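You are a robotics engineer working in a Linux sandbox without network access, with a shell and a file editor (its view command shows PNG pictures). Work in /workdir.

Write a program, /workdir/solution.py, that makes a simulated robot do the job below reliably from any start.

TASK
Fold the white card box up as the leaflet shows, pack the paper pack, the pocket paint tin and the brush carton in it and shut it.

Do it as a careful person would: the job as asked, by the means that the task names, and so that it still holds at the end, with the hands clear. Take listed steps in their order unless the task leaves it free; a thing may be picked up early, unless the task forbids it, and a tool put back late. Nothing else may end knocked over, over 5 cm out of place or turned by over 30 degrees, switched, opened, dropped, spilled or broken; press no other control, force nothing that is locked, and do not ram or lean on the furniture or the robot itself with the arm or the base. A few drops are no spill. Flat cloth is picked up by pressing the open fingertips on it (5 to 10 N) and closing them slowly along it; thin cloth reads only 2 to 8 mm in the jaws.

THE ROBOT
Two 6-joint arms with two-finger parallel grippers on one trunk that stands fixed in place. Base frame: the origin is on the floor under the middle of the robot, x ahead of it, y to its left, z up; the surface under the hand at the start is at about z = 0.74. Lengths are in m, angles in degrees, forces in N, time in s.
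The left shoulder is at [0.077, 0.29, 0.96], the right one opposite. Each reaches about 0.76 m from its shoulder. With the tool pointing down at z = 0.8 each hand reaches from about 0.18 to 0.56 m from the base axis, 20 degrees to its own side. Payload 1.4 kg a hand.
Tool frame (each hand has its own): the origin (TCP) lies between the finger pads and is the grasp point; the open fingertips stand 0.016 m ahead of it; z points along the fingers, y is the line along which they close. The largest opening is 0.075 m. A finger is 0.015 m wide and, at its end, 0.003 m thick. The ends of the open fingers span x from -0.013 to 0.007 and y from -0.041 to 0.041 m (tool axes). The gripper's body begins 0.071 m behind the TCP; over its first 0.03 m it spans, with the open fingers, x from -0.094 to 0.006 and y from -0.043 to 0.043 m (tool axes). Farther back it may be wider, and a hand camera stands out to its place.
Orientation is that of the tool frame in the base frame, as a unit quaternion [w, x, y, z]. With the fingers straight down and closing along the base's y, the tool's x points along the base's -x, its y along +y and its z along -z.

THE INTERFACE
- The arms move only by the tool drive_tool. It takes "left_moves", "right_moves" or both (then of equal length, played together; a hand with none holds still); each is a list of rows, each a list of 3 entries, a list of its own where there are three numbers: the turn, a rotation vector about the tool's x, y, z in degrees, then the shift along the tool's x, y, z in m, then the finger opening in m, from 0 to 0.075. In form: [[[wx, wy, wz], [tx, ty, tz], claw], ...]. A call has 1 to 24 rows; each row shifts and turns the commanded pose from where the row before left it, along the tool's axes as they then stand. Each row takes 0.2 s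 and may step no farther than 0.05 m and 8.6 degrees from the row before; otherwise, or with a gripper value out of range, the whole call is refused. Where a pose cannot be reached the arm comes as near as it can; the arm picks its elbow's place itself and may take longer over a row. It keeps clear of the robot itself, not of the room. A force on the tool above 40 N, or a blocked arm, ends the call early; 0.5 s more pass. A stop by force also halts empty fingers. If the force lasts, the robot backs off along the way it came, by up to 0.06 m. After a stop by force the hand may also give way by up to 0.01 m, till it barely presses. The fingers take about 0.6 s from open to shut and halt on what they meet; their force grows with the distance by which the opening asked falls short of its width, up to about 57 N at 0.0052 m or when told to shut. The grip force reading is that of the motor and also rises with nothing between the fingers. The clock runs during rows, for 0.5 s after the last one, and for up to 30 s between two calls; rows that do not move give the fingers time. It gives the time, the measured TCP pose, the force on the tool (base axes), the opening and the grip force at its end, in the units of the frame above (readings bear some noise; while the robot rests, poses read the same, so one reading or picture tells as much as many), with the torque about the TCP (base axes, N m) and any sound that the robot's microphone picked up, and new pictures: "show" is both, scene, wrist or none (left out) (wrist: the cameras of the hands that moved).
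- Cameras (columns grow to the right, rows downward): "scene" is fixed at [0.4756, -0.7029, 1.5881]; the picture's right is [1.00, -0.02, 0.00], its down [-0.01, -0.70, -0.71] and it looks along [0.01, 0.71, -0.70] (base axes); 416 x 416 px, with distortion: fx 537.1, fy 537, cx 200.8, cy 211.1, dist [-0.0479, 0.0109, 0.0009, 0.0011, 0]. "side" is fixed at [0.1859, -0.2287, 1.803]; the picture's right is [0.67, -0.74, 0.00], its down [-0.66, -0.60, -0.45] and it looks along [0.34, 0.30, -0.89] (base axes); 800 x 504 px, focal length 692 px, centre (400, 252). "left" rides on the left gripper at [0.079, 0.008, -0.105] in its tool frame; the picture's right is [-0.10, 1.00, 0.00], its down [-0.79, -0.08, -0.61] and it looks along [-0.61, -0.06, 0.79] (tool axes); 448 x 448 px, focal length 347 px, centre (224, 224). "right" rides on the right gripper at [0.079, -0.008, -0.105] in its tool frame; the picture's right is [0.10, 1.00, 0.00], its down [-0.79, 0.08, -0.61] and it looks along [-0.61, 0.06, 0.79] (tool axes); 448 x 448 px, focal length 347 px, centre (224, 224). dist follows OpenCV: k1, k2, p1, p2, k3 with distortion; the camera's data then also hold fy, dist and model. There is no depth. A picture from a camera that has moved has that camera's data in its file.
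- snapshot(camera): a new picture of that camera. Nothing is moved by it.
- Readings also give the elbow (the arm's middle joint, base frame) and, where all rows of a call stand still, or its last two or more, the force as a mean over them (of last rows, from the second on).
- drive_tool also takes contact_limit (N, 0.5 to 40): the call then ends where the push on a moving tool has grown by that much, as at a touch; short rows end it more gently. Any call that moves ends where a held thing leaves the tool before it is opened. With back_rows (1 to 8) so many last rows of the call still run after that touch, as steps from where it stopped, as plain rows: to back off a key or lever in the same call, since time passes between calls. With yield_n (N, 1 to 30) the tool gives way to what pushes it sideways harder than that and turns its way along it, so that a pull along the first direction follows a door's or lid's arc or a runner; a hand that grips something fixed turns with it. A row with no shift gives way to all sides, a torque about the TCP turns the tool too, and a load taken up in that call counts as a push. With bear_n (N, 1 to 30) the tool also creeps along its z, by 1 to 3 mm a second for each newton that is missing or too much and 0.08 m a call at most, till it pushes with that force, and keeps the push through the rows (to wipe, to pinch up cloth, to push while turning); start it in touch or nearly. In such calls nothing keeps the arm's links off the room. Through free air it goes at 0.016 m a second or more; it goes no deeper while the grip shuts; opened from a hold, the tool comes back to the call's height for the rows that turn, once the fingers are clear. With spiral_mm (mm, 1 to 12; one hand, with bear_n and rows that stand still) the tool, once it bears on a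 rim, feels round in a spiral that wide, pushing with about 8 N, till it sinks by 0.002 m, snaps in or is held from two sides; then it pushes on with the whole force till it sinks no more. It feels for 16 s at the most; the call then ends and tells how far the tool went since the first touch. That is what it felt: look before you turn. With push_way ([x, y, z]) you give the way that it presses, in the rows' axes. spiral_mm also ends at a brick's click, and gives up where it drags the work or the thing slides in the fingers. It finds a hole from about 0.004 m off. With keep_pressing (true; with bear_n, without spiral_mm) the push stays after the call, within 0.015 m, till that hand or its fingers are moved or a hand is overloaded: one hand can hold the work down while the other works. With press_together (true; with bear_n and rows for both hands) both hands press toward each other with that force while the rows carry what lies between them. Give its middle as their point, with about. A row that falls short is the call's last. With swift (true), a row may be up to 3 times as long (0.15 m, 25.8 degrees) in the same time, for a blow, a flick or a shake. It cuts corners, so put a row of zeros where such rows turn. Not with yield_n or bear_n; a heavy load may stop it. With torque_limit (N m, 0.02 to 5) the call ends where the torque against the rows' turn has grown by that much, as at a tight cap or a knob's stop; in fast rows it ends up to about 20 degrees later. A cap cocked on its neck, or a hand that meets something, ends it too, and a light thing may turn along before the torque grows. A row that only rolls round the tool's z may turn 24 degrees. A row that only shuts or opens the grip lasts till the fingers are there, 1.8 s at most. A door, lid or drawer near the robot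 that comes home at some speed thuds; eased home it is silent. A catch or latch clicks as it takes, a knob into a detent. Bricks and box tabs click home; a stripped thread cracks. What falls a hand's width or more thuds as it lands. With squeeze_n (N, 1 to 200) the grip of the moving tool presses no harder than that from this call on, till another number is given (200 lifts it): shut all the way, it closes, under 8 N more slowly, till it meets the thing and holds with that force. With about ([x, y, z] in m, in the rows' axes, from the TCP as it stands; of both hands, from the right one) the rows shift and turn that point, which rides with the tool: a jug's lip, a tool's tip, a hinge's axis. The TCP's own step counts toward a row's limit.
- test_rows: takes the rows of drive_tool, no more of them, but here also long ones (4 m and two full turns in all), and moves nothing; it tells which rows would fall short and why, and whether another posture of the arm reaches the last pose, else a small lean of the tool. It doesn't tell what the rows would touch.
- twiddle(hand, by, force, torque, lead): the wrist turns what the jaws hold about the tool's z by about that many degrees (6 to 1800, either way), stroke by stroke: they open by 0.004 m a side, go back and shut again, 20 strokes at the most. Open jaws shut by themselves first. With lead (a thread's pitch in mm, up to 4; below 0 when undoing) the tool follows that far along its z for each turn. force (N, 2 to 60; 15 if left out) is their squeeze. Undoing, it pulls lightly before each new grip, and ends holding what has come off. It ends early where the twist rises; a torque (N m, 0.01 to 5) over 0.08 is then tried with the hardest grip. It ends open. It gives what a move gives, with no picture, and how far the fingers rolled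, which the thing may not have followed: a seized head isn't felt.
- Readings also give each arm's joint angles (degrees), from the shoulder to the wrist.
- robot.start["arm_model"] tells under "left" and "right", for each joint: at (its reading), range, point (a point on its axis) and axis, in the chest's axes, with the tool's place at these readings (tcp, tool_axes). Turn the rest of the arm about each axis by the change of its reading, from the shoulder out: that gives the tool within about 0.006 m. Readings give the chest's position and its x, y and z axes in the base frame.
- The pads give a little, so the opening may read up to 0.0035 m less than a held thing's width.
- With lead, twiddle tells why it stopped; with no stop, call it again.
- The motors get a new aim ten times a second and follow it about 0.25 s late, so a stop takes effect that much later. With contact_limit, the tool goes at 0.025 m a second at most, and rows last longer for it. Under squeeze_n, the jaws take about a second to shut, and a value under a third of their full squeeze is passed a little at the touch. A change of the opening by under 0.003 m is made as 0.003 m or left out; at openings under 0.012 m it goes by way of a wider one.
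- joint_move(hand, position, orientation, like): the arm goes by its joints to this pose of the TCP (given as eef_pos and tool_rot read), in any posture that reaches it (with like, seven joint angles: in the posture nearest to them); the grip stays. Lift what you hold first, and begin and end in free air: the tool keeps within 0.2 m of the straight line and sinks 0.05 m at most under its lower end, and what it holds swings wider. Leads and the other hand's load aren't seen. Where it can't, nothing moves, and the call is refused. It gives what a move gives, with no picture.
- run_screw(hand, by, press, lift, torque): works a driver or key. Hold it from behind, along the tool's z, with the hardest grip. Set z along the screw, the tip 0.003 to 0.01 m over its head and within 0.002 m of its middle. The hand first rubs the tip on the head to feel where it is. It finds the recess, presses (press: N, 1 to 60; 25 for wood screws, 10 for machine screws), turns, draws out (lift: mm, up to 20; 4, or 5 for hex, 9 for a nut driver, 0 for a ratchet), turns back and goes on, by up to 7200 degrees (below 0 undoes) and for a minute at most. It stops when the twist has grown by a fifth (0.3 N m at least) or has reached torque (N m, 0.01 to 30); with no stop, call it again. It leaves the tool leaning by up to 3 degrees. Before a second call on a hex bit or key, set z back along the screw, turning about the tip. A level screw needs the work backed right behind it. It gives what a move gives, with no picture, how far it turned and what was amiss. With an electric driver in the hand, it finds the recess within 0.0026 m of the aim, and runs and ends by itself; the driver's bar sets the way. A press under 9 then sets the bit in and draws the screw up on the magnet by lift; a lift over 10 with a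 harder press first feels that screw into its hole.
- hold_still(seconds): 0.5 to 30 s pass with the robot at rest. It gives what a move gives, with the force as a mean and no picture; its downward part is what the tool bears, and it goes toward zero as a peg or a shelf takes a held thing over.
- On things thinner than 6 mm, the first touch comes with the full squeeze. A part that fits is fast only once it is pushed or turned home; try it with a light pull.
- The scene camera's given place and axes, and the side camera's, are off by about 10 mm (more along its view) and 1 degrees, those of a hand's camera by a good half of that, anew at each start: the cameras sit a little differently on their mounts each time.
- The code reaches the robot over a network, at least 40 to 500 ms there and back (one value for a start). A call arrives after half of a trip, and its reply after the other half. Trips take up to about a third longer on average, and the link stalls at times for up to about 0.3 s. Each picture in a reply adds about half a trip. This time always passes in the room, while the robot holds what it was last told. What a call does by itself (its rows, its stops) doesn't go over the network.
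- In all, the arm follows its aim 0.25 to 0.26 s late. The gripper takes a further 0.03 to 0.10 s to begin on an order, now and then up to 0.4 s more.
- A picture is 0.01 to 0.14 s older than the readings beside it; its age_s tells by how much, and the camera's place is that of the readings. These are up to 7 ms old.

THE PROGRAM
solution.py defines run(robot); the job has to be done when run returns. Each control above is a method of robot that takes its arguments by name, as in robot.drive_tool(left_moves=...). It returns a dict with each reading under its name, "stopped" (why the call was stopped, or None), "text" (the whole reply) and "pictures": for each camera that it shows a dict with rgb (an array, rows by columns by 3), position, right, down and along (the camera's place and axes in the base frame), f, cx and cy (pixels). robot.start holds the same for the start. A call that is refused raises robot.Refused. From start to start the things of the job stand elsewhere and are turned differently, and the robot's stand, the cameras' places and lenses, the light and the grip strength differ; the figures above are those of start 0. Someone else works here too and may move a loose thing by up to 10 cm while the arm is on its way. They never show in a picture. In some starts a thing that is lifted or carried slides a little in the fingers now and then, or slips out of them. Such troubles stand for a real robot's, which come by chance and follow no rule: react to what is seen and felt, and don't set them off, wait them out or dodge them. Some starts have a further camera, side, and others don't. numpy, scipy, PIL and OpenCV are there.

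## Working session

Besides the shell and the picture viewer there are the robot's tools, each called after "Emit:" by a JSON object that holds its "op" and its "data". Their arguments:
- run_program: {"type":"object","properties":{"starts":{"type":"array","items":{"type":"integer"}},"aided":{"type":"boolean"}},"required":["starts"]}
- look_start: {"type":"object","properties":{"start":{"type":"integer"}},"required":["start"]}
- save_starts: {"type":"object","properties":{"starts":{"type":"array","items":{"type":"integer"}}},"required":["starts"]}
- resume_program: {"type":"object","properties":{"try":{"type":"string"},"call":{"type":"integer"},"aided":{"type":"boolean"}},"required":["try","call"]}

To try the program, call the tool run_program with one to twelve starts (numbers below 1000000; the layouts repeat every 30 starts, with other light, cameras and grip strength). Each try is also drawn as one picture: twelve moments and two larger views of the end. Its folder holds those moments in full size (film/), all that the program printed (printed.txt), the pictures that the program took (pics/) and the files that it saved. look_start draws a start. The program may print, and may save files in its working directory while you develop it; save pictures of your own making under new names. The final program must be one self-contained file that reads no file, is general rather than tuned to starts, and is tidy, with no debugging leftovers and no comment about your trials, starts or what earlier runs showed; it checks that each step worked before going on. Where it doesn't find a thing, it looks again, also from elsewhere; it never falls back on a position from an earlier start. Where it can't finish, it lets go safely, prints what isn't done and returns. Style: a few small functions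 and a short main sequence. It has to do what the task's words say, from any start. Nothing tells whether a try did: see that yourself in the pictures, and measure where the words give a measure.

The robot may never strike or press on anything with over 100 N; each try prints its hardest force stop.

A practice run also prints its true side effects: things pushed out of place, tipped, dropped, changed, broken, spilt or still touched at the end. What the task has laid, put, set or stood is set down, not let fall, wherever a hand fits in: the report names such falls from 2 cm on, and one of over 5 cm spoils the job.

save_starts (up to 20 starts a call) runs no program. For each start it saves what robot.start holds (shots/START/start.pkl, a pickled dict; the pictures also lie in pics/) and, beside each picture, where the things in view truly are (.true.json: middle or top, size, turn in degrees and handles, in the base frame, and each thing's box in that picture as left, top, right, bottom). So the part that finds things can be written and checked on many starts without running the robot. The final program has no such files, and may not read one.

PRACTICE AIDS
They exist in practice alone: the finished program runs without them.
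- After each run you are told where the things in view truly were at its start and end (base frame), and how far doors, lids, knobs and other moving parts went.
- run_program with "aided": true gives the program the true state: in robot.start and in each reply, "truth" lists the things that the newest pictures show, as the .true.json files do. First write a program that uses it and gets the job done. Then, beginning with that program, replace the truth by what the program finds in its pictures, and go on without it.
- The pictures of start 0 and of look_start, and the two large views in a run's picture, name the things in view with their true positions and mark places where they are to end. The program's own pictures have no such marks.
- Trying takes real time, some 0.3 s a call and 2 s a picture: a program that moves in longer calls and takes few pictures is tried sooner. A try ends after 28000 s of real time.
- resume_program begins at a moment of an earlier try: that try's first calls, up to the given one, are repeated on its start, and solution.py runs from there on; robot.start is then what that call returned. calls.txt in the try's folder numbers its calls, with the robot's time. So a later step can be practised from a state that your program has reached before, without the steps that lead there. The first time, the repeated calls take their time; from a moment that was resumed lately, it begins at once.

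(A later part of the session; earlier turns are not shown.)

```bash
cd /workdir; cat c_arm.py
```

```text
import contextlib
import itertools
import re

import cv2
import numpy as np
from scipy.ndimage import map_coordinates
from scipy.spatial.transform import Rotation

import dev
TABLE = 0.74
OPEN = 0.075
TIP = np.array([0.002, 0.0, 0.016])      # middle of the fingertips in the tool frame
UP = np.array([0.0, 0.0, 1.0])
FREE = np.zeros(6)                       # force and torque of a hand that pushes on nothing


class Failed(Exception):
    """A step could not be completed."""


# ---------------------------------------------------------------- geometry

def unit(v):
    v = np.asarray(v, float)
    return v / np.linalg.norm(v)


def turn(rotvec):
    return cv2.Rodrigues(np.asarray(rotvec, float))[0]


def rotvec(R):
    return Rotation.from_matrix(R).as_rotvec()


def about(axis, degrees):
    return turn(unit(axis) * np.radians(degrees))


def yaw(degrees):
    return about(UP, degrees)


def sideways(degrees):
    return np.array([np.cos(np.radians(degrees)), np.sin(np.radians(degrees))])


def squared(R):
    u, _, vt = np.linalg.svd(np.asarray(R, float))
    return u @ vt


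def wrap(degrees):
    return (degrees + 180.0) % 360.0 - 180.0


def cross(a, b):
    return a[..., [1, 2, 0]] * b[..., [2, 0, 1]] - a[..., [2, 0, 1]] * b[..., [1, 2, 0]]


def wrench(force, lever=(0, 0, 0)):
    return np.r_[force, np.cross(lever, force)]


def tool(blade, lean=0.0, toward=0.0):
    """Fingers down with their slanted edge toward azimuth blade, tips then leaned toward an azimuth."""
    a = np.radians(toward)
    return about([np.sin(a), -np.cos(a), 0], lean) @ yaw(blade) @ np.diag([-1.0, 1.0, -1.0])


# ---------------------------------------------------------------- arms

class Arm:
    """Kinematics of one arm, with the errors of its joint readings and its friction."""

    JOINTS = [0, 1, 3, 4, 5, 6]
    LAG = np.array([0.33, 0.45, 0.8, 0.55, 0.65, 0.58])       # deg by which a moving joint trails
    DRAG = 0.085                                              # more of that at the shoulder, per N m
    STIFFNESS = np.array([80, 80, 80, 10, 10, 10.0])          # N m per rad
    # joint zeros and their drift with posture (deg), sag (deg per N m), camera turn (deg) and shift (mm)
    SPREAD = np.array([1.2, 1.5, 1.5, 2.0, 2.0, 1.5, 0.12, 0.12, 0.15, 0.25, 0.25, 0.25,
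                       0.12, 0.2, 0.5, 0.6, 0.6, 0.6, 4.5, 4.5, 4.5])

    def __init__(self, start, name):
        model, chest = start["arm_model"][name], np.array(start["chest position"])
        self.name = name
        self.zero = np.array(model["at"])[self.JOINTS]
        self.low, self.high = np.array(model["range"])[self.JOINTS].T
        self.low[2] = 22.0                   # a stretched elbow moves in jerks
        self.points = np.array(model["point"])[self.JOINTS] + chest
        self.axes = np.array([unit(model["axis"][j]) for j in self.JOINTS])
        self.home = squared(np.array(model["tool_axes"]).T)
        self.home_tip = np.array(model["tcp"]) + chest + self.home @ TIP
        self.error = np.zeros(len(self.SPREAD))
        self.q = self.zero.copy()
        self.read(start)
        self.command = self.forward(self.q)[:2]
        self.aim = self.q.copy()
        self.heading = np.zeros(6)
        self.opening = min(self.width, OPEN)
        self.push = FREE

    def forward(self, q):
        R, t, points, axes = np.eye(3), np.zeros(3), [], []
        for point, axis, angle in zip(self.points, self.axes, np.radians(q - self.zero)):
            points.append(R @ point + t)
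            axes.append(R @ axis)
            step = turn(axis * angle)
            t, R = R @ (point - step @ point) + t, R @ step
        return R @ self.home_tip + t, R @ self.home, np.array(points), np.array(axes)

    def inverse(self, tip, R, q, lever=0.2):
        """Joint angles for a fingertip pose, and by how much they miss it; a turn counts as at this lever."""
        for _ in range(50):
            p, S, points, axes = self.forward(q)
            miss = np.r_[tip - p, lever * rotvec(R @ S.T)]
            if np.abs(miss).max() < 2e-5:
                break
            J = np.r_[cross(axes, p - points).T, lever * axes.T]
            for _ in range(3):
                step = np.degrees(np.linalg.solve(J.T @ J + 2e-5 * np.eye(6), J.T @ miss))
                stuck = ((q <= self.low) & (step < 0)) | ((q >= self.high) & (step > 0))
                if not stuck.any():
                    break
                J = J * ~stuck
            moved = np.clip(q + step * min(1.0, 25 / (np.abs(step).max() + 1e-9)), self.low, self.high)
            if np.abs(moved - q).max() < 1e-3:
                break
            q = moved
        return q, np.linalg.norm(miss)

    def load(self, q):
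        """Gravity torque on the shoulder, elbow and wrist."""
        _, R, points, axes = self.forward(q)
        masses = [(1.2, (points[1] + points[2]) / 2), (0.9, (points[2] + points[3]) / 2),
                  (0.45, points[4]), (1.0, points[5] + 0.05 * R[:, 2])]
        return np.array([sum(axes[j] @ cross(c - points[j], -9.8 * m * UP) for m, c in masses[j - 1:])
                         for j in (1, 2, 3)])

    def bend(self, load, error=None):
        """True minus read joint angles."""
        error = self.error if error is None else error
        return error[:6] + error[6:12] + np.r_[0, error[12:15] * load, 0, 0]

    def true_pose(self, q):
        return self.forward(q + self.bend(self.load(q)))[:2]

    def limbs(self):
        """Balls (x, y, z, radius) that cover the arm."""
        tip, R, points, _ = self.forward(self.q + self.bend(self.load(self.q)))
        hand = [tip + R @ p for p in ([0, 0, -0.13], [0.08, 0, -0.12], [-0.065, 0, -0.1], [0, 0, -0.015])]
        rods = [(points[1], points[2], 0.05), (points[2], points[3], 0.05), (points[3], points[4], 0.055),
                (points[4], hand[0], 0.05), (hand[0], hand[1], 0.035), (hand[0], hand[2], 0.05),
                (hand[2], hand[3], 0.012 + self.width / 2)]
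        return np.array([[*p, radius] for a, b, radius in rods for p in np.linspace(a, b, 6)])

    def solve(self, tip, R, near, lever=0.2):
        q, miss = self.inverse(tip, R, near + self.error[:6], lever)
        return q - self.bend(self.load(q)), miss

    def posture(self, tip, R):
        """Joint angles for a fingertip pose, found afresh, or None if it is out of reach."""
        out = tip - 0.2 * R[:, 2] - self.points[0]
        seed = np.array([np.degrees(np.arctan2(out[1], out[0])) * self.axes[0, 2], 45, 90, 45, 90, 0.0])
        S = self.forward(seed)[1]
        seed[5] = np.clip(np.degrees(rotvec(S.T @ R) @ S.T @ self.forward(seed)[3][5]), -110, 110)
        q, miss = self.solve(tip, R, seed)
        return q if miss < 0.0005 and np.all((q > self.low + 2) & (q < self.high - 2)) else None

    def read(self, reply):
        angles = np.array(reply[self.name + "_joint angles"])[self.JOINTS]
        R = self.forward(angles)[1]
        self.q = self.inverse(np.array(reply[self.name + "_eef_pos"]) + R @ TIP, R, angles)[0]
        self.width = reply[self.name + "_grip_width"]
        self.grip = reply[self.name + "_grip_force"]

    @property
    def pose(self):
        return self.true_pose(self.q)

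    @property
    def goal(self):
        return self.true_pose(self.aim)

    def track(self, waypoints, step, swing):
        """Joint angles, openings and pushes along straight lines through (tip, orientation, opening, push)."""
        (p, R), opening, push, q, out = self.goal, self.opening, self.push, self.aim, []
        for waypoint in waypoints:
            p1, R1, opening, push1 = (old if new is None else new for old, new in
                                      zip((p, R, opening, push), (*waypoint, None, None, None, None)))
            twist = rotvec(R.T @ R1)
            degrees = np.degrees(np.linalg.norm(twist)) + np.linalg.norm(self.give(q) @ (push1 - push))
            count = max(1, int(np.ceil(max(np.linalg.norm(p1 - p) / step, degrees / swing) - 1e-3)))
            for share in np.arange(1, count + 1) / count:
                pose = p + (p1 - p) * share, R @ turn(twist * share)
                q, miss = self.solve(*pose, q)
                if miss > 0.001:
                    q, miss = self.solve(*pose, q, 0.02)
                    dev.say('at limit', self.name, np.round(q), round(miss, 4))
                    if miss > 0.008:
                        raise Failed(f"the {self.name} hand does not reach there")
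                out.append((q, opening, push + (push1 - push) * share))
            p, R, push = p1, R1, np.array(push1, float)
        return out

    def give(self, q):
        """Degrees that each joint gives per unit of force and torque that the fingertips exert."""
        tip, _, points, axes = self.forward(q)
        return np.degrees(np.c_[cross(axes, tip - points), axes] / self.STIFFNESS[:, None])

    def compliance(self):
        """Metres that the fingertips give per newton."""
        tip, _, points, axes = self.forward(self.q)
        levers = cross(axes, tip - points)
        return levers.T @ (levers / self.STIFFNESS[:, None])

    def row(self, q, opening, push):
        """The next row toward joint angles q; each joint is led by its friction lag and by what it gives."""
        self.heading = np.where(np.abs(q - self.aim) > 0.04, np.sign(q - self.aim), self.heading)
        lag = self.LAG + [0, self.DRAG * abs(self.load(q)[0]), 0, 0, 0, 0]
        self.sent = np.clip(q + lag * self.heading + self.give(q) @ push, self.low + 0.3, self.high - 0.3)
        p1, R1 = self.forward(self.sent)[:2]
        p, R = self.command
        twist, shift = np.degrees(rotvec(R.T @ R1)), R.T @ (p1 - R1 @ TIP - p + R @ TIP)
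        twist *= min(1.0, 8.5 / (np.linalg.norm(twist) + 1e-9))
        shift *= min(1.0, 0.049 / (np.linalg.norm(shift) + 1e-9))
        R1 = R @ turn(np.radians(twist))
        self.command = (p - R @ TIP + R @ shift + R1 @ TIP, R1)
        self.aim, self.opening, self.push = q, float(np.clip(opening, 0.0, OPEN)), push
        return [twist.tolist(), shift.tolist(), self.opening]


def eased(q0, track):
    """The track with its last rows slowed down, so that the arm does not overshoot."""
    q1 = track[-1][0]
    q0 = track[-2][0] if len(track) > 1 else q0
    size = np.abs(q1 - q0).max()
    shares = [0.6, 0.9] if size > 2.0 else [0.75] if size > 0.8 else []
    return track[:-1] + [(q0 + share * (q1 - q0), *track[-1][1:]) for share in shares] + track[-1:]


class Robot:
    """Both arms, moved by the true poses of their fingertips."""

    def __init__(self, link):
        self.link = link
        self.left, self.right = Arm(link.start, "left"), Arm(link.start, "right")
        self.arms = (self.left, self.right)
        self.reply, self.clicks = link.start, 0

    def take(self, reply):
        self.reply = reply
        self.clicks += "".join(re.findall(r"heard:.*", reply["text"])).count("click")
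        for arm in self.arms:
            arm.read(reply)
        dev.joints(self)

    def play(self, tracks, holding=False, **options):
        """Send the tracks; False if the robot stopped or held an arm back. Card may slip out unless holding."""
        first, count = 0, max(map(len, tracks.values()))
        while first < count:
            last = min(first + 24, count)
            rows = {arm.name + "_moves": [arm.row(*track[min(k, len(track) - 1)]) for k in range(first, last)]
                    for arm, track in tracks.items()}
            self.take(self.link.drive_tool(**rows, **options))
            stop, first = self.reply["stopped"] or "", last
            if not stop and "out of reach" not in self.reply["text"]:
                continue
            for arm in self.arms if stop else tracks:
                arm.command, arm.heading = arm.forward(arm.q)[:2], np.zeros(6)
            pressing = {arm: [(arm.aim, arm.opening, arm.push)] * 3 for arm in self.arms
                        if arm not in tracks and arm.push.any()}
            if "left the tool" in stop and not holding:
                done = last - len(next(iter(rows.values()))) + int(re.search(r"row (\d+)", stop)[1])
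                rest = {arm: [track[min(done, len(track)) - 1]] * 2 + track[done:] for arm, track in tracks.items()}
                return self.play({**rest, **pressing}, **options)
            for arm in tracks:
                arm.aim, arm.push = arm.q, FREE
            if stop and pressing:
                self.play(pressing)
            return False
        return True

    def follow(self, paths, step=0.03, swing=6.0, **options):
        return self.play({arm: eased(arm.aim, arm.track(path, step, swing)) for arm, path in paths.items()}, **options)

    def move(self, arm, tip=None, R=None, opening=None, push=None, **options):
        return self.follow({arm: [(tip, R, opening, push)]}, **options)

    def guide(self, arm, path, spare=(3, 8), near=0.003, tries=3):
        """Follow a path pose by pose, adding some force (across, upright) while the fingertips lag behind."""
        extra, limit = np.zeros(3), np.array(spare)[[0, 0, 1]]
        for tip, R, opening, push in path:
            for _ in range(tries):
                if not self.move(arm, tip, R, opening, push + wrench(extra), step=0.008, swing=4):
                    return False
                miss = tip - arm.pose[0]
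                extra = np.clip(extra + 0.6 * np.linalg.solve(arm.compliance(), miss), -limit, limit)
                if np.linalg.norm(miss) < near:
                    break
            dev.status(self, 'miss %.0f %.0f' % (1000 * miss[1], 1000 * miss[2]), [arm])
        return np.linalg.norm(miss) < 2 * near

    def retreat(self, arm, path):
        """Follow a path out of contact, going on with its last pose if the robot stops."""
        for _ in range(4):
            if self.follow({arm: path}, squeeze_n=200):
                return
            path = [(arm.goal[0] + 0.015 * UP, None, path[0][2]), path[-1]]
        raise Failed(f"the {arm.name} hand does not come free")

    def swing(self, arm, q, opening=None):
        """Go straight through the joint angles, in free air."""
        path = np.linspace(arm.aim, q, 12)
        poses = [arm.forward(step)[:2] for step in path]
        count = 1 + int(11 * max(max(np.linalg.norm(b[0] - a[0]) / 0.04, np.linalg.norm(rotvec(a[1].T @ b[1])) / 0.125)
                                 for a, b in zip(poses, poses[1:])))
        opening = arm.opening if opening is None else opening
        steps = np.linspace(arm.aim, q, count + 1)[1:]
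        if not self.play({arm: eased(arm.aim, [(step, opening, FREE) for step in steps])}):
            return False
        miss = np.clip(arm.pose[0] - arm.goal[0], -0.004, 0.004)
        arm.command = arm.command[0] + 0.25 * miss, arm.command[1]
        return True
```

```bash
cd /workdir; cat c_box.py c_see.py
```

```text
from c_arm import *

# ---------------------------------------------------------------- the box

CARD = 0.0028


def mirrored(corners):
    return [(-x, y) for x, y in corners[::-1]]


def whole(half):
    return half + mirrored(half)


def pair(name, parent, pivot, axis, corners):
    """A panel on the right of the blank and its twin on the left."""
    twin = parent.replace("right", "left")
    return {"right " + name: (parent, pivot, axis, corners),
            "left " + name: (twin, (-pivot[0], pivot[1]), (axis[0], -axis[1]), mirrored(corners))}


# Panels of the flat blank in mm, x across and y toward the lid: parent, point and axis of the crease, corners.
PANELS = {
    "base": (None, (0, 0), (1, 0), whole([(86.5, -76.5), (86.5, 76.5)])),
    **pair("side", "base", (86.5, 0), (0, -1), [(86.5, -73.2), (136.2, -73.2), (136.2, 73.2), (86.5, 73.2)]),
    **pair("front ear", "right side", (112, -73.2), (-1, 0),
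           [(89.5, -132.1), (124.1, -132.1), (134.3, -112), (134.3, -73.2), (89.5, -73.2)]),
    **pair("back ear", "right side", (112, 73.2), (1, 0),
           [(89.3, 73.2), (134.2, 73.2), (134.2, 111.4), (124.1, 131.4), (89.3, 131.4)]),
    "front": ("base", (0, -76.5), (-1, 0), whole([(87.5, -126.6), (87.3, -76.5)])),
    "top": ("front", (0, -126.6), (-1, 0), whole([(83.4, -133.5), (83.4, -126.6)])),
    "inner": ("top", (0, -133.5), (-1, 0),
              whole([(31, -180.2), (32, -183.2), (62, -183.2), (63, -180.2), (80.6, -180.2), (83.3, -133.5)])),
    "back": ("base", (0, 76.5), (1, 0), whole([(86.2, 76.5), (86.2, 126.5)])),
    "lid": ("back", (0, 126.5), (1, 0), whole([(82.1, 126.5), (82.1, 269.6)])),
    **pair("wing", "lid", (82.1, 198), (0, -1), [(82.1, 132.7), (90.5, 136.2), (99.2, 141.8), (108.7, 153.2),
                                                  (116.6, 166.6), (123, 180.1), (122.7, 246.9), (82.1, 263.1)]),
    "flap": ("lid", (0, 269.6), (1, 0), whole([(76.3, 269.6), (64.3, 311)])),
}
SLOT = [(29, -71.2), (29, -66.9), (65, -66.9), (65, -71.2)]
NAMES = list(PANELS)


class Blank:
    """The shape of the blank: a map of its panels and points along their edges."""

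    SCALE, MARGIN = 2000, 0.33

    def __init__(self):
        size = int(2 * self.MARGIN * self.SCALE)
        self.map = np.full((size, size), -1, np.int16)
        outlines = [(k, PANELS[name][3]) for k, name in enumerate(NAMES)] + [(0, SLOT), (0, mirrored(SLOT))]
        for n, (k, corners) in enumerate(outlines):
            cv2.fillPoly(self.map, [self.cell(np.array(corners) / 1000)], k if n < len(NAMES) else -1)
        points, normals, owners = [], [], []
        for k, corners in outlines:
            for a, b in zip(np.array(corners), np.roll(corners, -1, axis=0)):
                length = np.linalg.norm(b - a)
                count = int(length / 4.2)
                for along in 1.5 + (np.arange(count) + 0.5) / max(count, 1) * (length - 3):
                    points.append([*(a + (b - a) * along / length) / 1000, 0])
                    normals.append([(b - a)[1] / length, (a - b)[0] / length, 0])
                    owners.append(k)
        self.points, self.normals, self.owners = np.array(points), np.array(normals), np.array(owners)
        beyond = self.panel_at(self.points + 0.0012 * self.normals)
        self.crease = np.where(beyond < 0, -1, np.maximum(beyond, self.owners))
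        self.carries = np.eye(len(NAMES), dtype=bool)
        for k, name in enumerate(NAMES[1:], 1):
            self.carries[:, k] |= self.carries[:, NAMES.index(PANELS[name][0])]

    def cell(self, points):
        return np.clip(np.rint((points[..., :2] + self.MARGIN) * self.SCALE), 0, len(self.map) - 1).astype(np.int32)

    def panel_at(self, points):
        cells = self.cell(points)
        return self.map[cells[..., 1], cells[..., 0]]


BLANK = Blank()


class Box:
    """The box at a place (x, y in mm, yaw) with its creases at given angles."""

    def __init__(self, place, angles):
        self.centre, self.axes = np.array([place[0] / 1000, place[1] / 1000, TABLE]), yaw(place[2])
        self.yaw, self.angles = place[2], np.array(angles, float)
        turns, shifts = [self.axes], [self.centre + CARD / 2 * UP]
        pivots, hinges = [self.centre], [UP]
        for name, angle in zip(NAMES[1:], self.angles[1:]):
            parent, pivot, axis, _ = PANELS[name]
            R, t = turns[NAMES.index(parent)], shifts[NAMES.index(parent)]
            pivots.append(R @ [pivot[0] / 1000, pivot[1] / 1000, 0] + t)
            hinges.append(R @ [*axis, 0])
            turns.append(R @ about([*axis, 0], angle))
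            shifts.append(pivots[-1] - turns[-1] @ [pivot[0] / 1000, pivot[1] / 1000, 0])
        self.turns, self.shifts, self.pivots, self.hinges = map(np.array, (turns, shifts, pivots, hinges))

    def __getitem__(self, name):
        return self.angles[NAMES.index(name)]

    def at(self, x, y, z=0.0):
        """A point given in mm in the box's axes, above the table."""
        return self.centre + self.axes @ [x, y, z] / 1000

    def local(self, point):
        return 1000 * self.axes.T @ (point - self.centre)

    def surface(self):
        """Points all over the panels."""
        grid = np.stack(np.meshgrid(np.arange(-0.135, 0.14, 0.006), np.arange(-0.183, 0.315, 0.006), [0.0]), axis=-1)
        points = np.r_[grid[BLANK.panel_at(grid) >= 0], BLANK.points]
        owners = np.r_[BLANK.panel_at(points[:-len(BLANK.points)]), BLANK.owners]
        return np.einsum("nij,nj->ni", self.turns[owners], points) + self.shifts[owners]

    def first_hit(self, origin, rays, before=np.inf):
        """The panel that each ray meets first, or -1."""
        local = np.einsum("kji,nj->kni", self.turns, rays)
        start = np.einsum("kji,kj->ki", self.turns, origin - self.shifts)[:, None]
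        reach = -start[..., 2] / np.where(np.abs(local[..., 2]) < 1e-9, 1e-9, local[..., 2])
        met = BLANK.panel_at(start + reach[..., None] * local) == np.arange(len(NAMES))[:, None]
        reach = np.where(met & (reach > 0) & (reach < before), reach, np.inf)
        return np.where(np.isfinite(reach.min(0)), reach.argmin(0), -1)

    def edges(self, camera, unsure=()):
        """Edge points that a camera sees: place, direction, panel, and whether the picture darkens beyond them."""
        use = (BLANK.crease < 0) | (self.angles[BLANK.crease] > 30)
        use &= ~BLANK.carries[[NAMES.index(name) for name in unsure]].any(0)[BLANK.owners]
        face = np.repeat([[1], [-1]], use.sum(), axis=0)
        use = np.tile(np.nonzero(use)[0], 2)
        owners, eye = BLANK.owners[use], camera.position
        R = self.turns[owners]
        rays = np.einsum("nij,nj->ni", R, BLANK.points[use]) + self.shifts[owners] - eye
        outward, normal = np.einsum("nij,nj->ni", R, BLANK.normals[use]), face * R[:, :, 2]
        points, along, depth = eye + rays + normal * CARD / 2, cross(normal, outward), np.linalg.norm(rays, axis=1)
        aside = cross(rays, along)
        aside *= 0.0015 / np.linalg.norm(aside, axis=1, keepdims=True)
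        cut = (BLANK.crease[use] < 0) & (-np.sum(outward * rays, axis=1) * CARD * camera.focal[0] > 3 * depth ** 2)
        seen = camera.sees(points)
        cut, plain = seen & cut, seen & ~cut & (np.sum(normal * rays, axis=1) < -0.08 * depth)
        cut[cut] = (self.first_hit(eye, rays[cut], 0.98) < 0) & (self.first_hit(eye, (rays - 2 * aside)[cut]) >= 0)
        plain[plain] = self.first_hit(eye, (rays - 0.002 * outward)[plain]) == owners[plain]
        seen = cut | plain
        return points[seen], along[seen], owners[seen], cut[seen] | (self.first_hit(eye, (rays + aside)[seen]) < 0)
from c_box import *

# ---------------------------------------------------------------- pictures

APEX = np.array([[0.004, -0.0392, 0.0], [0.004, 0.0392, 0.0]])    # corners of the open fingers, from TIP


class Picture:
    """One picture with its camera; the camera's pose follows the calibration."""

    def __init__(self, name, data, robot):
        self.name, self.rgb = name, np.asarray(data["rgb"])
        self.focal = np.array([data["f"], data.get("fy", data["f"])])
        self.middle = np.array([data["cx"], data["cy"]]) - 0.5
        self.dist = np.zeros(5) if data.get("dist") is None else np.array(data["dist"], float)
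        self.given = squared([data["right"], data["down"], data["along"]]), np.array(data["position"], float)
        self.axes, self.position = self.given
        self.arm = getattr(robot, name, None)
        self.limbs = np.concatenate([arm.limbs() for arm in robot.arms if arm is not self.arm])
        logs = np.log(cv2.GaussianBlur(self.rgb.astype(np.float32), (0, 0), 0.6) + 12)
        self.white = logs.mean(2) - 1.5 * np.maximum(0, cv2.blur(logs[..., 1] - logs[..., 0], (2, 2)))
        self.hidden = np.zeros(self.white.shape, bool)
        if self.arm:
            self.q, self.load = self.arm.q, self.arm.load(self.arm.q)
            tip, R = self.arm.forward(self.q)[:2]
            self.given = self.given[0] @ R, R.T @ (self.given[1] - tip)
            self.hidden = self.gripper()

    def gripper(self):
        """Pixels that the hand's own dark gripper covers."""
        value = cv2.blur(self.rgb.max(2), (3, 3))
        dark = (value < np.median(value[400:]) + 32).astype(np.uint8)
        dark[:135], dark[385:] = 0, 1
        _, labels = cv2.connectedComponents(cv2.morphologyEx(dark, cv2.MORPH_OPEN, np.ones((3, 3))))
        return cv2.dilate((labels == labels[-1, 0]).astype(np.uint8), np.ones((13, 13))) > 0

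    def mount(self, error):
        """The camera's axes and place with their errors (a turn in degrees and a shift in mm, in its own axes)."""
        axes, position = self.given
        return turn(np.radians(error[:3])).T @ axes, position + axes.T @ error[3:] / 1000

    def calibrate(self, error):
        """Set the camera's pose; gives its turn and shift per unit of each error."""
        axes, position = self.mount(error[-6:])
        spins, shifts = np.zeros((0, 3)), np.zeros((0, 3))
        if self.arm:
            tip, R, points, joints = self.arm.forward(self.q + self.arm.bend(self.load, error))
            axes, position = axes @ R.T, tip + R @ position
            rates = np.radians(np.r_[np.eye(6), np.eye(6), np.eye(6)[1:4] * self.load[:, None]])
            spins, shifts = rates @ joints, rates @ cross(joints, position - points)
        self.axes, self.position = axes, position
        return np.r_[spins, np.radians(axes), np.zeros((3, 3))], np.r_[shifts, np.zeros((3, 3)), axes / 1000]

    def project(self, points):
        local = (points - self.position) @ self.axes.T
        flat = np.clip(local[..., :2] / np.maximum(local[..., 2:], 0.01), -2, 2)
        (k1, k2, p1, p2, k3), x, y = self.dist, flat[..., 0], flat[..., 1]
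        r2 = x * x + y * y
        flat = flat * (1 + r2 * (k1 + r2 * (k2 + r2 * k3)))[..., None] + np.stack(
            [2 * p1 * x * y + p2 * (r2 + 2 * x * x), p1 * (r2 + 2 * y * y) + 2 * p2 * x * y], axis=-1)
        return flat * self.focal + self.middle

    def slopes(self, points):
        """Pixels per metre that the points move."""
        return np.stack([self.project(points + 1e-4 * e) - self.project(points - 1e-4 * e)
                         for e in np.eye(3)], axis=-1) / 2e-4

    def sees(self, points):
        """Which points lie in the picture and behind no arm."""
        pixels = np.rint(self.project(points)).astype(int)
        rays = points - self.position
        depth = np.linalg.norm(rays, axis=1)
        seen = np.all((pixels > 3) & (pixels < np.array(self.white.shape[::-1]) - 4), axis=1)
        seen &= rays @ self.axes[2] > 0.6 * depth
        seen[seen] = ~self.hidden[pixels[seen, 1], pixels[seen, 0]]
        balls = self.limbs[:, :3] - self.position
        along = (rays / depth[:, None]) @ balls.T
        blocked = (np.sum(balls ** 2, axis=1) - along ** 2 < self.limbs[:, 3] ** 2) & (along > 0)
        return seen & ~np.any(blocked & (along < depth[:, None] + 0.02), axis=1)

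    def from_above(self, low, high, height, cell):
        """A level grid between two corners, the logarithms of the colours on it, and where they are seen."""
        grid = np.stack(np.meshgrid(np.arange(low[0], high[0], cell), np.arange(low[1], high[1], cell), [height],
                                    indexing="ij"), axis=-1)[:, :, 0]
        view = cv2.remap(self.rgb, self.project(grid).astype(np.float32), None, cv2.INTER_LINEAR)
        return grid, np.log(view + np.float32(12)), np.array([self.sees(row) for row in grid])

    def gradient(self, blur):
        """Directions of the picture's edges, of unit length where they are distinct."""
        smooth = cv2.GaussianBlur(self.white, (0, 0), blur)
        slope = np.dstack([cv2.Sobel(smooth, -1, 1, 0), cv2.Sobel(smooth, -1, 0, 1)]) / 8
        size = np.linalg.norm(slope, axis=2, keepdims=True)
        return slope / np.maximum(size, 0.1 / blur) * ~self.hidden[..., None]

    def normals(self, points, along):
        """Pixels of edge points, and the edges' outward normals there."""
        pixels = self.project(points)
        tangent = self.project(points + 1e-4 * along) - pixels
        return pixels, tangent[:, ::-1] * [-1, 1] / np.linalg.norm(tangent, axis=1, keepdims=True)

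    def nearest_edges(self, pixels, normals, free, reach):
        """How far along its normal each point has an edge, and whether it has one."""
        steps = np.arange(-reach - 1.5, reach + 1.6, 0.5)
        values = 0
        for side in (-1.2, 0, 1.2):
            spots = (pixels + side * normals[:, ::-1] * [1, -1])[:, None] + steps[:, None] * normals[:, None]
            values = values + map_coordinates(self.white, [spots[..., 1], spots[..., 0]], order=1, mode="nearest") / 3
        values = np.exp(values)
        drop = (values[:, :-4] - values[:, 4:]) / values.max(1, keepdims=True)
        drop, steps = np.where(free[:, None], drop, np.abs(drop)), steps[2:-2]
        peaks = (drop[:, 1:-1] >= drop[:, :-2]) & (drop[:, 1:-1] > drop[:, 2:])
        best = np.argmax(peaks * np.minimum(drop[:, 1:-1], 0.3 + 0.1 * drop[:, 1:-1])
                         * np.exp(-0.5 * (steps[1:-1] / reach) ** 2), axis=1)
        rows = np.arange(len(best))
        a, b, c = drop[rows, best], drop[rows, best + 1], drop[rows, best + 2]
        offsets = steps[best + 1] + 0.25 * (a - c) / np.minimum(a - 2 * b + c, -1e-9)
        return offsets, peaks[rows, best] & (b > 0.05)


def lookup(image, pixels):
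    size = np.array(image.shape[1::-1])
    cells = np.clip(np.rint(pixels).astype(int), 0, size - 1)
    return image[cells[..., 1], cells[..., 0]] * np.all((pixels >= 0) & (pixels < size), axis=-1)[..., None]


def fingertips(pictures):
    """Pixels of the two open fingertips, from pictures with changing backgrounds."""
    value = np.max([cv2.blur(picture.rgb.max(2), (2, 2), anchor=(0, 0)) for picture in pictures], axis=0).astype(float)
    tips = []
    for first in (80, 260):
        window = value[135:265, first:first + 115]
        dark = np.percentile(window[-20:], 5)
        level = dark + 0.45 * (np.percentile(window[:70], 30) - dark)
        _, labels = cv2.connectedComponents((window < level).astype(np.uint8))
        rows, columns = np.nonzero(labels == np.bincount(labels[-1], labels[-1] > 0).argmax())
        tips.append([first + 0.5 + columns[rows < rows.min() + 4].mean(), 135 + np.sort(rows)[2]])
    return np.array(tips)


# ---------------------------------------------------------------- estimation

class World:
    """Kalman filter over the errors of arms and cameras, the place of the box and its crease angles."""

    PARTS = {"left": slice(0, 21), "right": slice(21, 42), "scene": slice(42, 48), "side": slice(48, 54)}
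    PLACE, ANGLES = slice(54, 57), slice(57, 57 + len(NAMES))

    def __init__(self, robot):
        self.robot = robot
        fixed = [0.8, 0.8, 0.8, 8, 8, 15]
        spread = np.r_[Arm.SPREAD, Arm.SPREAD, fixed, fixed, 30, 30, 5, np.full(len(NAMES), 0.01)]
        self.state, self.cover = np.zeros(len(spread)), np.diag(spread ** 2)
        self.publish(self.state)

    def publish(self, state):
        self.state = state
        self.box = Box(state[self.PLACE], state[self.ANGLES])
        for arm in self.robot.arms:
            arm.error = state[self.PARTS[arm.name]]

    def reset(self, indices, values, spread):
        """Forget what is known about some numbers of the state."""
        indices, state = np.arange(len(self.state))[indices], self.state.copy()
        self.cover[indices, :] = self.cover[:, indices] = 0
        self.cover[indices, indices], state[indices] = np.square(spread), values
        self.publish(state)

    def loosen(self, distance, degrees):
        """The box may have slid, and its folds may have shifted."""
        spread = np.zeros(len(self.state))
        spread[self.PLACE], spread[self.ANGLES] = (distance, distance, degrees), 1.5 * (self.box.angles > 8)
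        self.cover = self.cover + np.diag(spread ** 2)

    def expect(self, name, angle, spread=4.0):
        self.reset([self.ANGLES.start + NAMES.index(name)], angle, spread)

    def linearise(self, picture, state, unsure=()):
        """Visible edge points of the box in a picture, and how their pixels change with the state."""
        box, part = Box(state[self.PLACE], state[self.ANGLES]), self.PARTS[picture.name]
        spins, shifts = picture.calibrate(state[part])
        points, along, owners, free = box.edges(picture, unsure)
        motion = np.zeros((len(points), len(state), 3))
        motion[:, part] = -shifts - cross(spins[None], (points - picture.position)[:, None])
        motion[:, self.ANGLES] = np.radians(cross(box.hinges[None], points[:, None] - box.pivots))
        motion[:, self.ANGLES] *= BLANK.carries.T[owners][..., None]
        motion[:, self.PLACE] = np.eye(3) / 1000
        motion[:, self.PLACE.stop - 1] = motion[:, self.ANGLES.start]
        depth = np.linalg.norm(points - picture.position, axis=1)
        noise = np.hypot(1.8, 0.0012 * picture.focal[0] / depth) * np.where(free, 1.0, 1.5)
        return (*picture.normals(points, along), free, noise, picture.slopes(points) @ motion.transpose(0, 2, 1))

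    def search(self, picture, unsure):
        """The state that fits best on a coarse grid over the three least certain directions."""
        pixels, normals, free, _, J = (part[::2] for part in self.linearise(picture, self.state, unsure))
        root = np.linalg.cholesky(self.cover)
        _, sizes, ways = np.linalg.svd(J.reshape(-1, len(root)) @ root / np.sqrt(len(pixels)), full_matrices=False)
        if sizes[0] < 2:
            return self.state
        pitch = max(2.0, np.prod(sizes[:3]) ** (1 / 3) / 3.5)
        grid = np.stack(np.meshgrid(*[np.arange(-int(3 * size / pitch), int(3 * size / pitch) + 1) * pitch / size
                                      for size in sizes[:3]]), axis=-1).reshape(-1, 3)
        grid = grid[np.sum(grid ** 2, axis=1) < 10]
        moves = root @ ways[:3].T
        match = -np.sum(lookup(picture.gradient(0.7 * pitch), pixels + np.einsum("nik,gk->gni", J @ moves, grid))
                        * normals, axis=-1)
        score = np.where(free, match * np.abs(match), 0.4 * match ** 2).sum(1) - 0.5 * np.sum(grid ** 2, axis=1)
        return self.state + moves @ grid[np.argmax(score)]

    def observe(self, picture, unsure=()):
        """Fit the box's edges to a picture; gives the share of its outline that was found."""
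        if picture.arm:
            first = self.PARTS[picture.name].start
            self.reset(slice(first + 6, first + 12), 0.0, Arm.SPREAD[6:12])
        if len(self.linearise(picture, self.state, unsure)[0]) < 25:
            return 0.0
        state, known = self.search(picture, unsure), np.linalg.inv(self.cover)
        for reach in (12, 8, 6, 4, 3, 2.5):
            reach *= 1.0 if picture.arm else 0.6
            pixels, normals, free, noise, J = self.linearise(picture, state, unsure)
            offsets, found = picture.nearest_edges(pixels, normals, free, reach)
            J, step = np.einsum("ni,nik->nk", normals, J), np.zeros(len(state))
            for _ in range(4):
                misses = np.where(found, offsets, 99) - J @ step
                weights = found / (noise * (1 + (misses / (0.3 * reach + 0.3)) ** 2)) ** 2
                total = known + J.T @ (J * weights[:, None])
                step = np.linalg.solve(total, J.T @ (weights * offsets * found) + known @ (self.state - state))
            state = state + step
        share = np.sum(free & (np.abs(misses) < 1.5)) / max(np.sum(free), 15)
        surprise = (state - self.state) @ known @ (state - self.state)
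        if share > 0.4 and surprise < 80:
            self.cover = np.linalg.inv(total)
            self.cover = (self.cover + self.cover.T) / 2
            self.publish(state)
            return share
        return 0.0

    def relocate(self, pictures, unsure):
        """Fit the box's place, searching farther afield until the pictures agree with it."""
        state, cover, fits = self.state, self.cover, []
        for (*slid, turned), order in itertools.product(((7, 1.5, 0), (20, 5, 0), (45, 10, 0), (45, 8, 25), (45, 8, -25)), (1, -1)):
            self.cover = cover.copy()
            self.publish(state + turned * (np.arange(len(state)) == self.PLACE.stop - 1))
            self.loosen(*slid)
            shares = [self.observe(picture, unsure) for picture in pictures[::order]][::order]
            fits.append((self.match(pictures, [{}], unsure)[0] + 10 * shares[0], -len(fits), self.state, self.cover, shares))
            if max(fits)[4][0] > (0.75 if len(fits) < 6 else 0.55) and min(max(fits)[4]) > 0.45:
                break
        _, _, state, self.cover, shares = max(fits)
        self.publish(state)
        return shares

    def match(self, pictures, choices, unsure=()):
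        """How well the pictures agree with each choice of crease angles."""
        scores = np.zeros(len(choices))
        for picture in pictures:
            picture.calibrate(self.state[self.PARTS[picture.name]])
            gradient = picture.gradient(2.2 if picture.arm else 1.2)
            for k, choice in enumerate(choices):
                box = Box(self.state[self.PLACE], [choice.get(name, self.box[name]) for name in NAMES])
                points, along, _, free = box.edges(picture, unsure)
                if len(points):
                    pixels, normals = picture.normals(points, along)
                    fit = -np.sum(lookup(gradient, pixels) * normals, axis=1)
                    scores[k] += np.where(free, np.maximum(fit, 0) ** 2 - 0.4, 0.6 * (fit ** 2 - 0.12)).sum()
        return scores

    def doubtful(self):
        return [name for name, variance in zip(NAMES, np.diag(self.cover)[self.ANGLES]) if variance > 120]

    def scan(self, pictures, name, unsure=()):
        """Find the angle of a crease, trusting the pictures more than what was expected."""
        index, angles = self.ANGLES.start + NAMES.index(name), np.r_[0:54:3, 54:122:1.5]
        surprise = (angles - self.state[index]) ** 2 / (self.cover[index, index] + 1)
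        scores = self.match(pictures, [{name: angle} for angle in angles], unsure) - 4 * np.log1p(surprise / 4)
        self.expect(name, angles[np.argmax(scores)], 3.0)

    def observe_fingertips(self, pictures):
        """Tie a hand's camera to its fingertips."""
        picture, seen = pictures[0], fingertips(pictures)
        last = self.PARTS[picture.name].stop

        def pixels(error):
            picture.axes, picture.position = picture.mount(error)
            return picture.project(APEX).ravel()

        error = self.state[last - 6:last]
        H = np.zeros((4, len(self.state)))
        H[:, last - 6:last] = np.array([(pixels(error + 0.01 * e) - pixels(error)) / 0.01 for e in np.eye(6)]).T
        gain = self.cover @ H.T @ np.linalg.inv(H @ self.cover @ H.T + 0.5 * np.eye(4))
        self.cover = self.cover - gain @ H @ self.cover
        self.publish(self.state + gain @ (seen.ravel() - pixels(error)))

    def find_blank(self, pictures):
        """Look for the flat blank all over the table."""
        cell, half = 0.004, 82
        grid = np.stack(np.meshgrid(np.arange(-0.1, 1.0, cell), np.arange(-0.55, 0.8, cell), [TABLE + CARD],
                                    indexing="ij"), axis=-1)[:, :, 0]
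        slopes = []
        for picture in pictures:
            picture.calibrate(self.state[self.PARTS[picture.name]])
            view = cv2.remap(picture.white, picture.project(grid).astype(np.float32), None, cv2.INTER_LINEAR)
            view = cv2.GaussianBlur(view, (0, 0), 1.3)
            slope = np.dstack([cv2.Sobel(view, -1, 0, 1), cv2.Sobel(view, -1, 1, 0)]) / 8
            slope /= np.maximum(np.linalg.norm(slope, axis=2, keepdims=True), 0.06)
            slopes.append(slope * picture.sees(grid.reshape(-1, 3)).reshape(grid.shape[:2])[..., None])
        outer = BLANK.panel_at(BLANK.points + 0.006 * BLANK.normals) < 0
        best = (-np.inf,)
        for angle in range(-180, 180, 3):
            cells = np.rint(BLANK.points[outer] @ yaw(angle)[:2].T / cell).astype(int) + half
            pattern = np.zeros((2 * half + 1, 2 * half + 1, 2), np.float32)
            np.add.at(pattern, tuple(cells.T), -BLANK.normals[outer] @ yaw(angle)[:2].T)
            scores = [cv2.matchTemplate(slope, pattern, cv2.TM_CCORR) for slope in slopes]
            score = sum(0.2 * s + 0.8 * cv2.dilate(s, np.ones((7, 7))) for s in scores)
            i, j = np.unravel_index(score.argmax(), score.shape)
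            best = max(best, (score[i, j], *1000 * grid[i + half, j + half, :2], angle))
        self.reset(self.PLACE, best[1:], [20, 20, 3])
        return sum(self.observe(picture) for picture in pictures) > 0


def table_edge(pictures):
    """How far ahead of the robot the green table begins."""
    greens = []
    for picture in pictures:
        grid, view, seen = picture.from_above((0.25, -0.15), (0.42, 0.6), TABLE, 0.004)
        greens.append(np.percentile((view @ [-1.5, 2, -0.5]) * seen, 90, axis=1))
    green = np.max([green / max(green.max(), 0.1) for green in greens], axis=0)
    return grid[np.argmax(green > 0.55), 0, 0]


class Item:
    """One of the coloured blocks that go into the box."""

    def __init__(self, name, size, hues, slot):
        self.name, self.size, self.hues, self.slot = name, np.array(size) / 1000, hues, slot
        self.centre, self.yaw = None, 0.0

    def outline(self):
        """The corners of its footprint, and the points between them."""
        return self.centre + np.array(list(itertools.product((-0.5, 0, 0.5), (-0.5, 0.5), (0,)))) * self.size @ yaw(self.yaw).T

    def evidence(self, view, seen):
        """Where a view has the item's colour, where it has another one rather than glare, and how its edges run."""
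        hue, saturation, value = cv2.split(cv2.cvtColor(np.exp(view), cv2.COLOR_RGB2HSV))
        value /= np.percentile(value[seen], 60)
        first, last, pale = self.hues
        own = (hue > first) & (hue < last) & (saturation > pale) & (value > 2 * pale)
        other = ~own & ((saturation > pale + 0.05) | (value < 1.0))
        x, y = [cv2.Sobel(cv2.GaussianBlur(view, (0, 0), 0.9), -1, *order) / 8 for order in ((0, 1), (1, 0))]
        size = np.maximum((x * x + y * y).sum(2), 0.01)
        layers = np.dstack([own, other, (x * x - y * y).sum(2) / size, (2 * x * y).sum(2) / size])
        return (layers * cv2.erode(seen.astype(np.uint8), None)[..., None]).astype(np.float32)

    def patterns(self, angle, cell):
        """Weights for the evidence: over the item's top, and for all that speaks for it lying there."""
        steps = np.arange(-34, 35) * cell
        beyond = np.abs(np.dstack(np.meshgrid(steps, steps, indexing="ij")) @ yaw(angle)[:2, :2]) - self.size[:2] / 2
        inside, ring, edge = [weights / weights.sum() for weights in (
            beyond.max(2) < 0, np.abs(beyond.max(2) - 0.008) < 0.004, np.maximum(1 - np.abs(beyond.max(2)) / cell, 0))]
        edge = (edge * (1 - 2 * beyond.argmax(2)))[..., None] * sideways(2 * angle)
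        return np.float32(inside), np.float32(np.dstack([-0.7 * ring, -inside, edge]))

    def find(self, picture, low=(0.14, -0.45), high=(0.88, 0.55), floor=TABLE):
        """Look for the item between two corners, lying at a height; gives how clearly it is seen, or 0."""
        cell, best = 0.002, (0,)
        grid, view, seen = picture.from_above(low, high, floor + self.size[2], cell)
        evidence = self.evidence(view, seen) if seen.any() else None
        for angle in range(0, 180, 3) if seen.any() else ():
            inside, pattern = self.patterns(angle, cell)
            score = np.sqrt(np.abs(cv2.matchTemplate(evidence[..., 0], inside, cv2.TM_CCORR)))
            score += cv2.matchTemplate(evidence, pattern, cv2.TM_CCORR)
            i, j = np.unravel_index(score.argmax(), score.shape)
            best = max(best, (score[i, j], angle, *grid[i + 34, j + 34] - self.size[2] / 2 * UP))
        self.score = best[0]  # dev
        if best[0] < 0.75:
            return 0.0
        self.yaw, self.centre = best[1], np.array(best[2:])
        return best[0]
```

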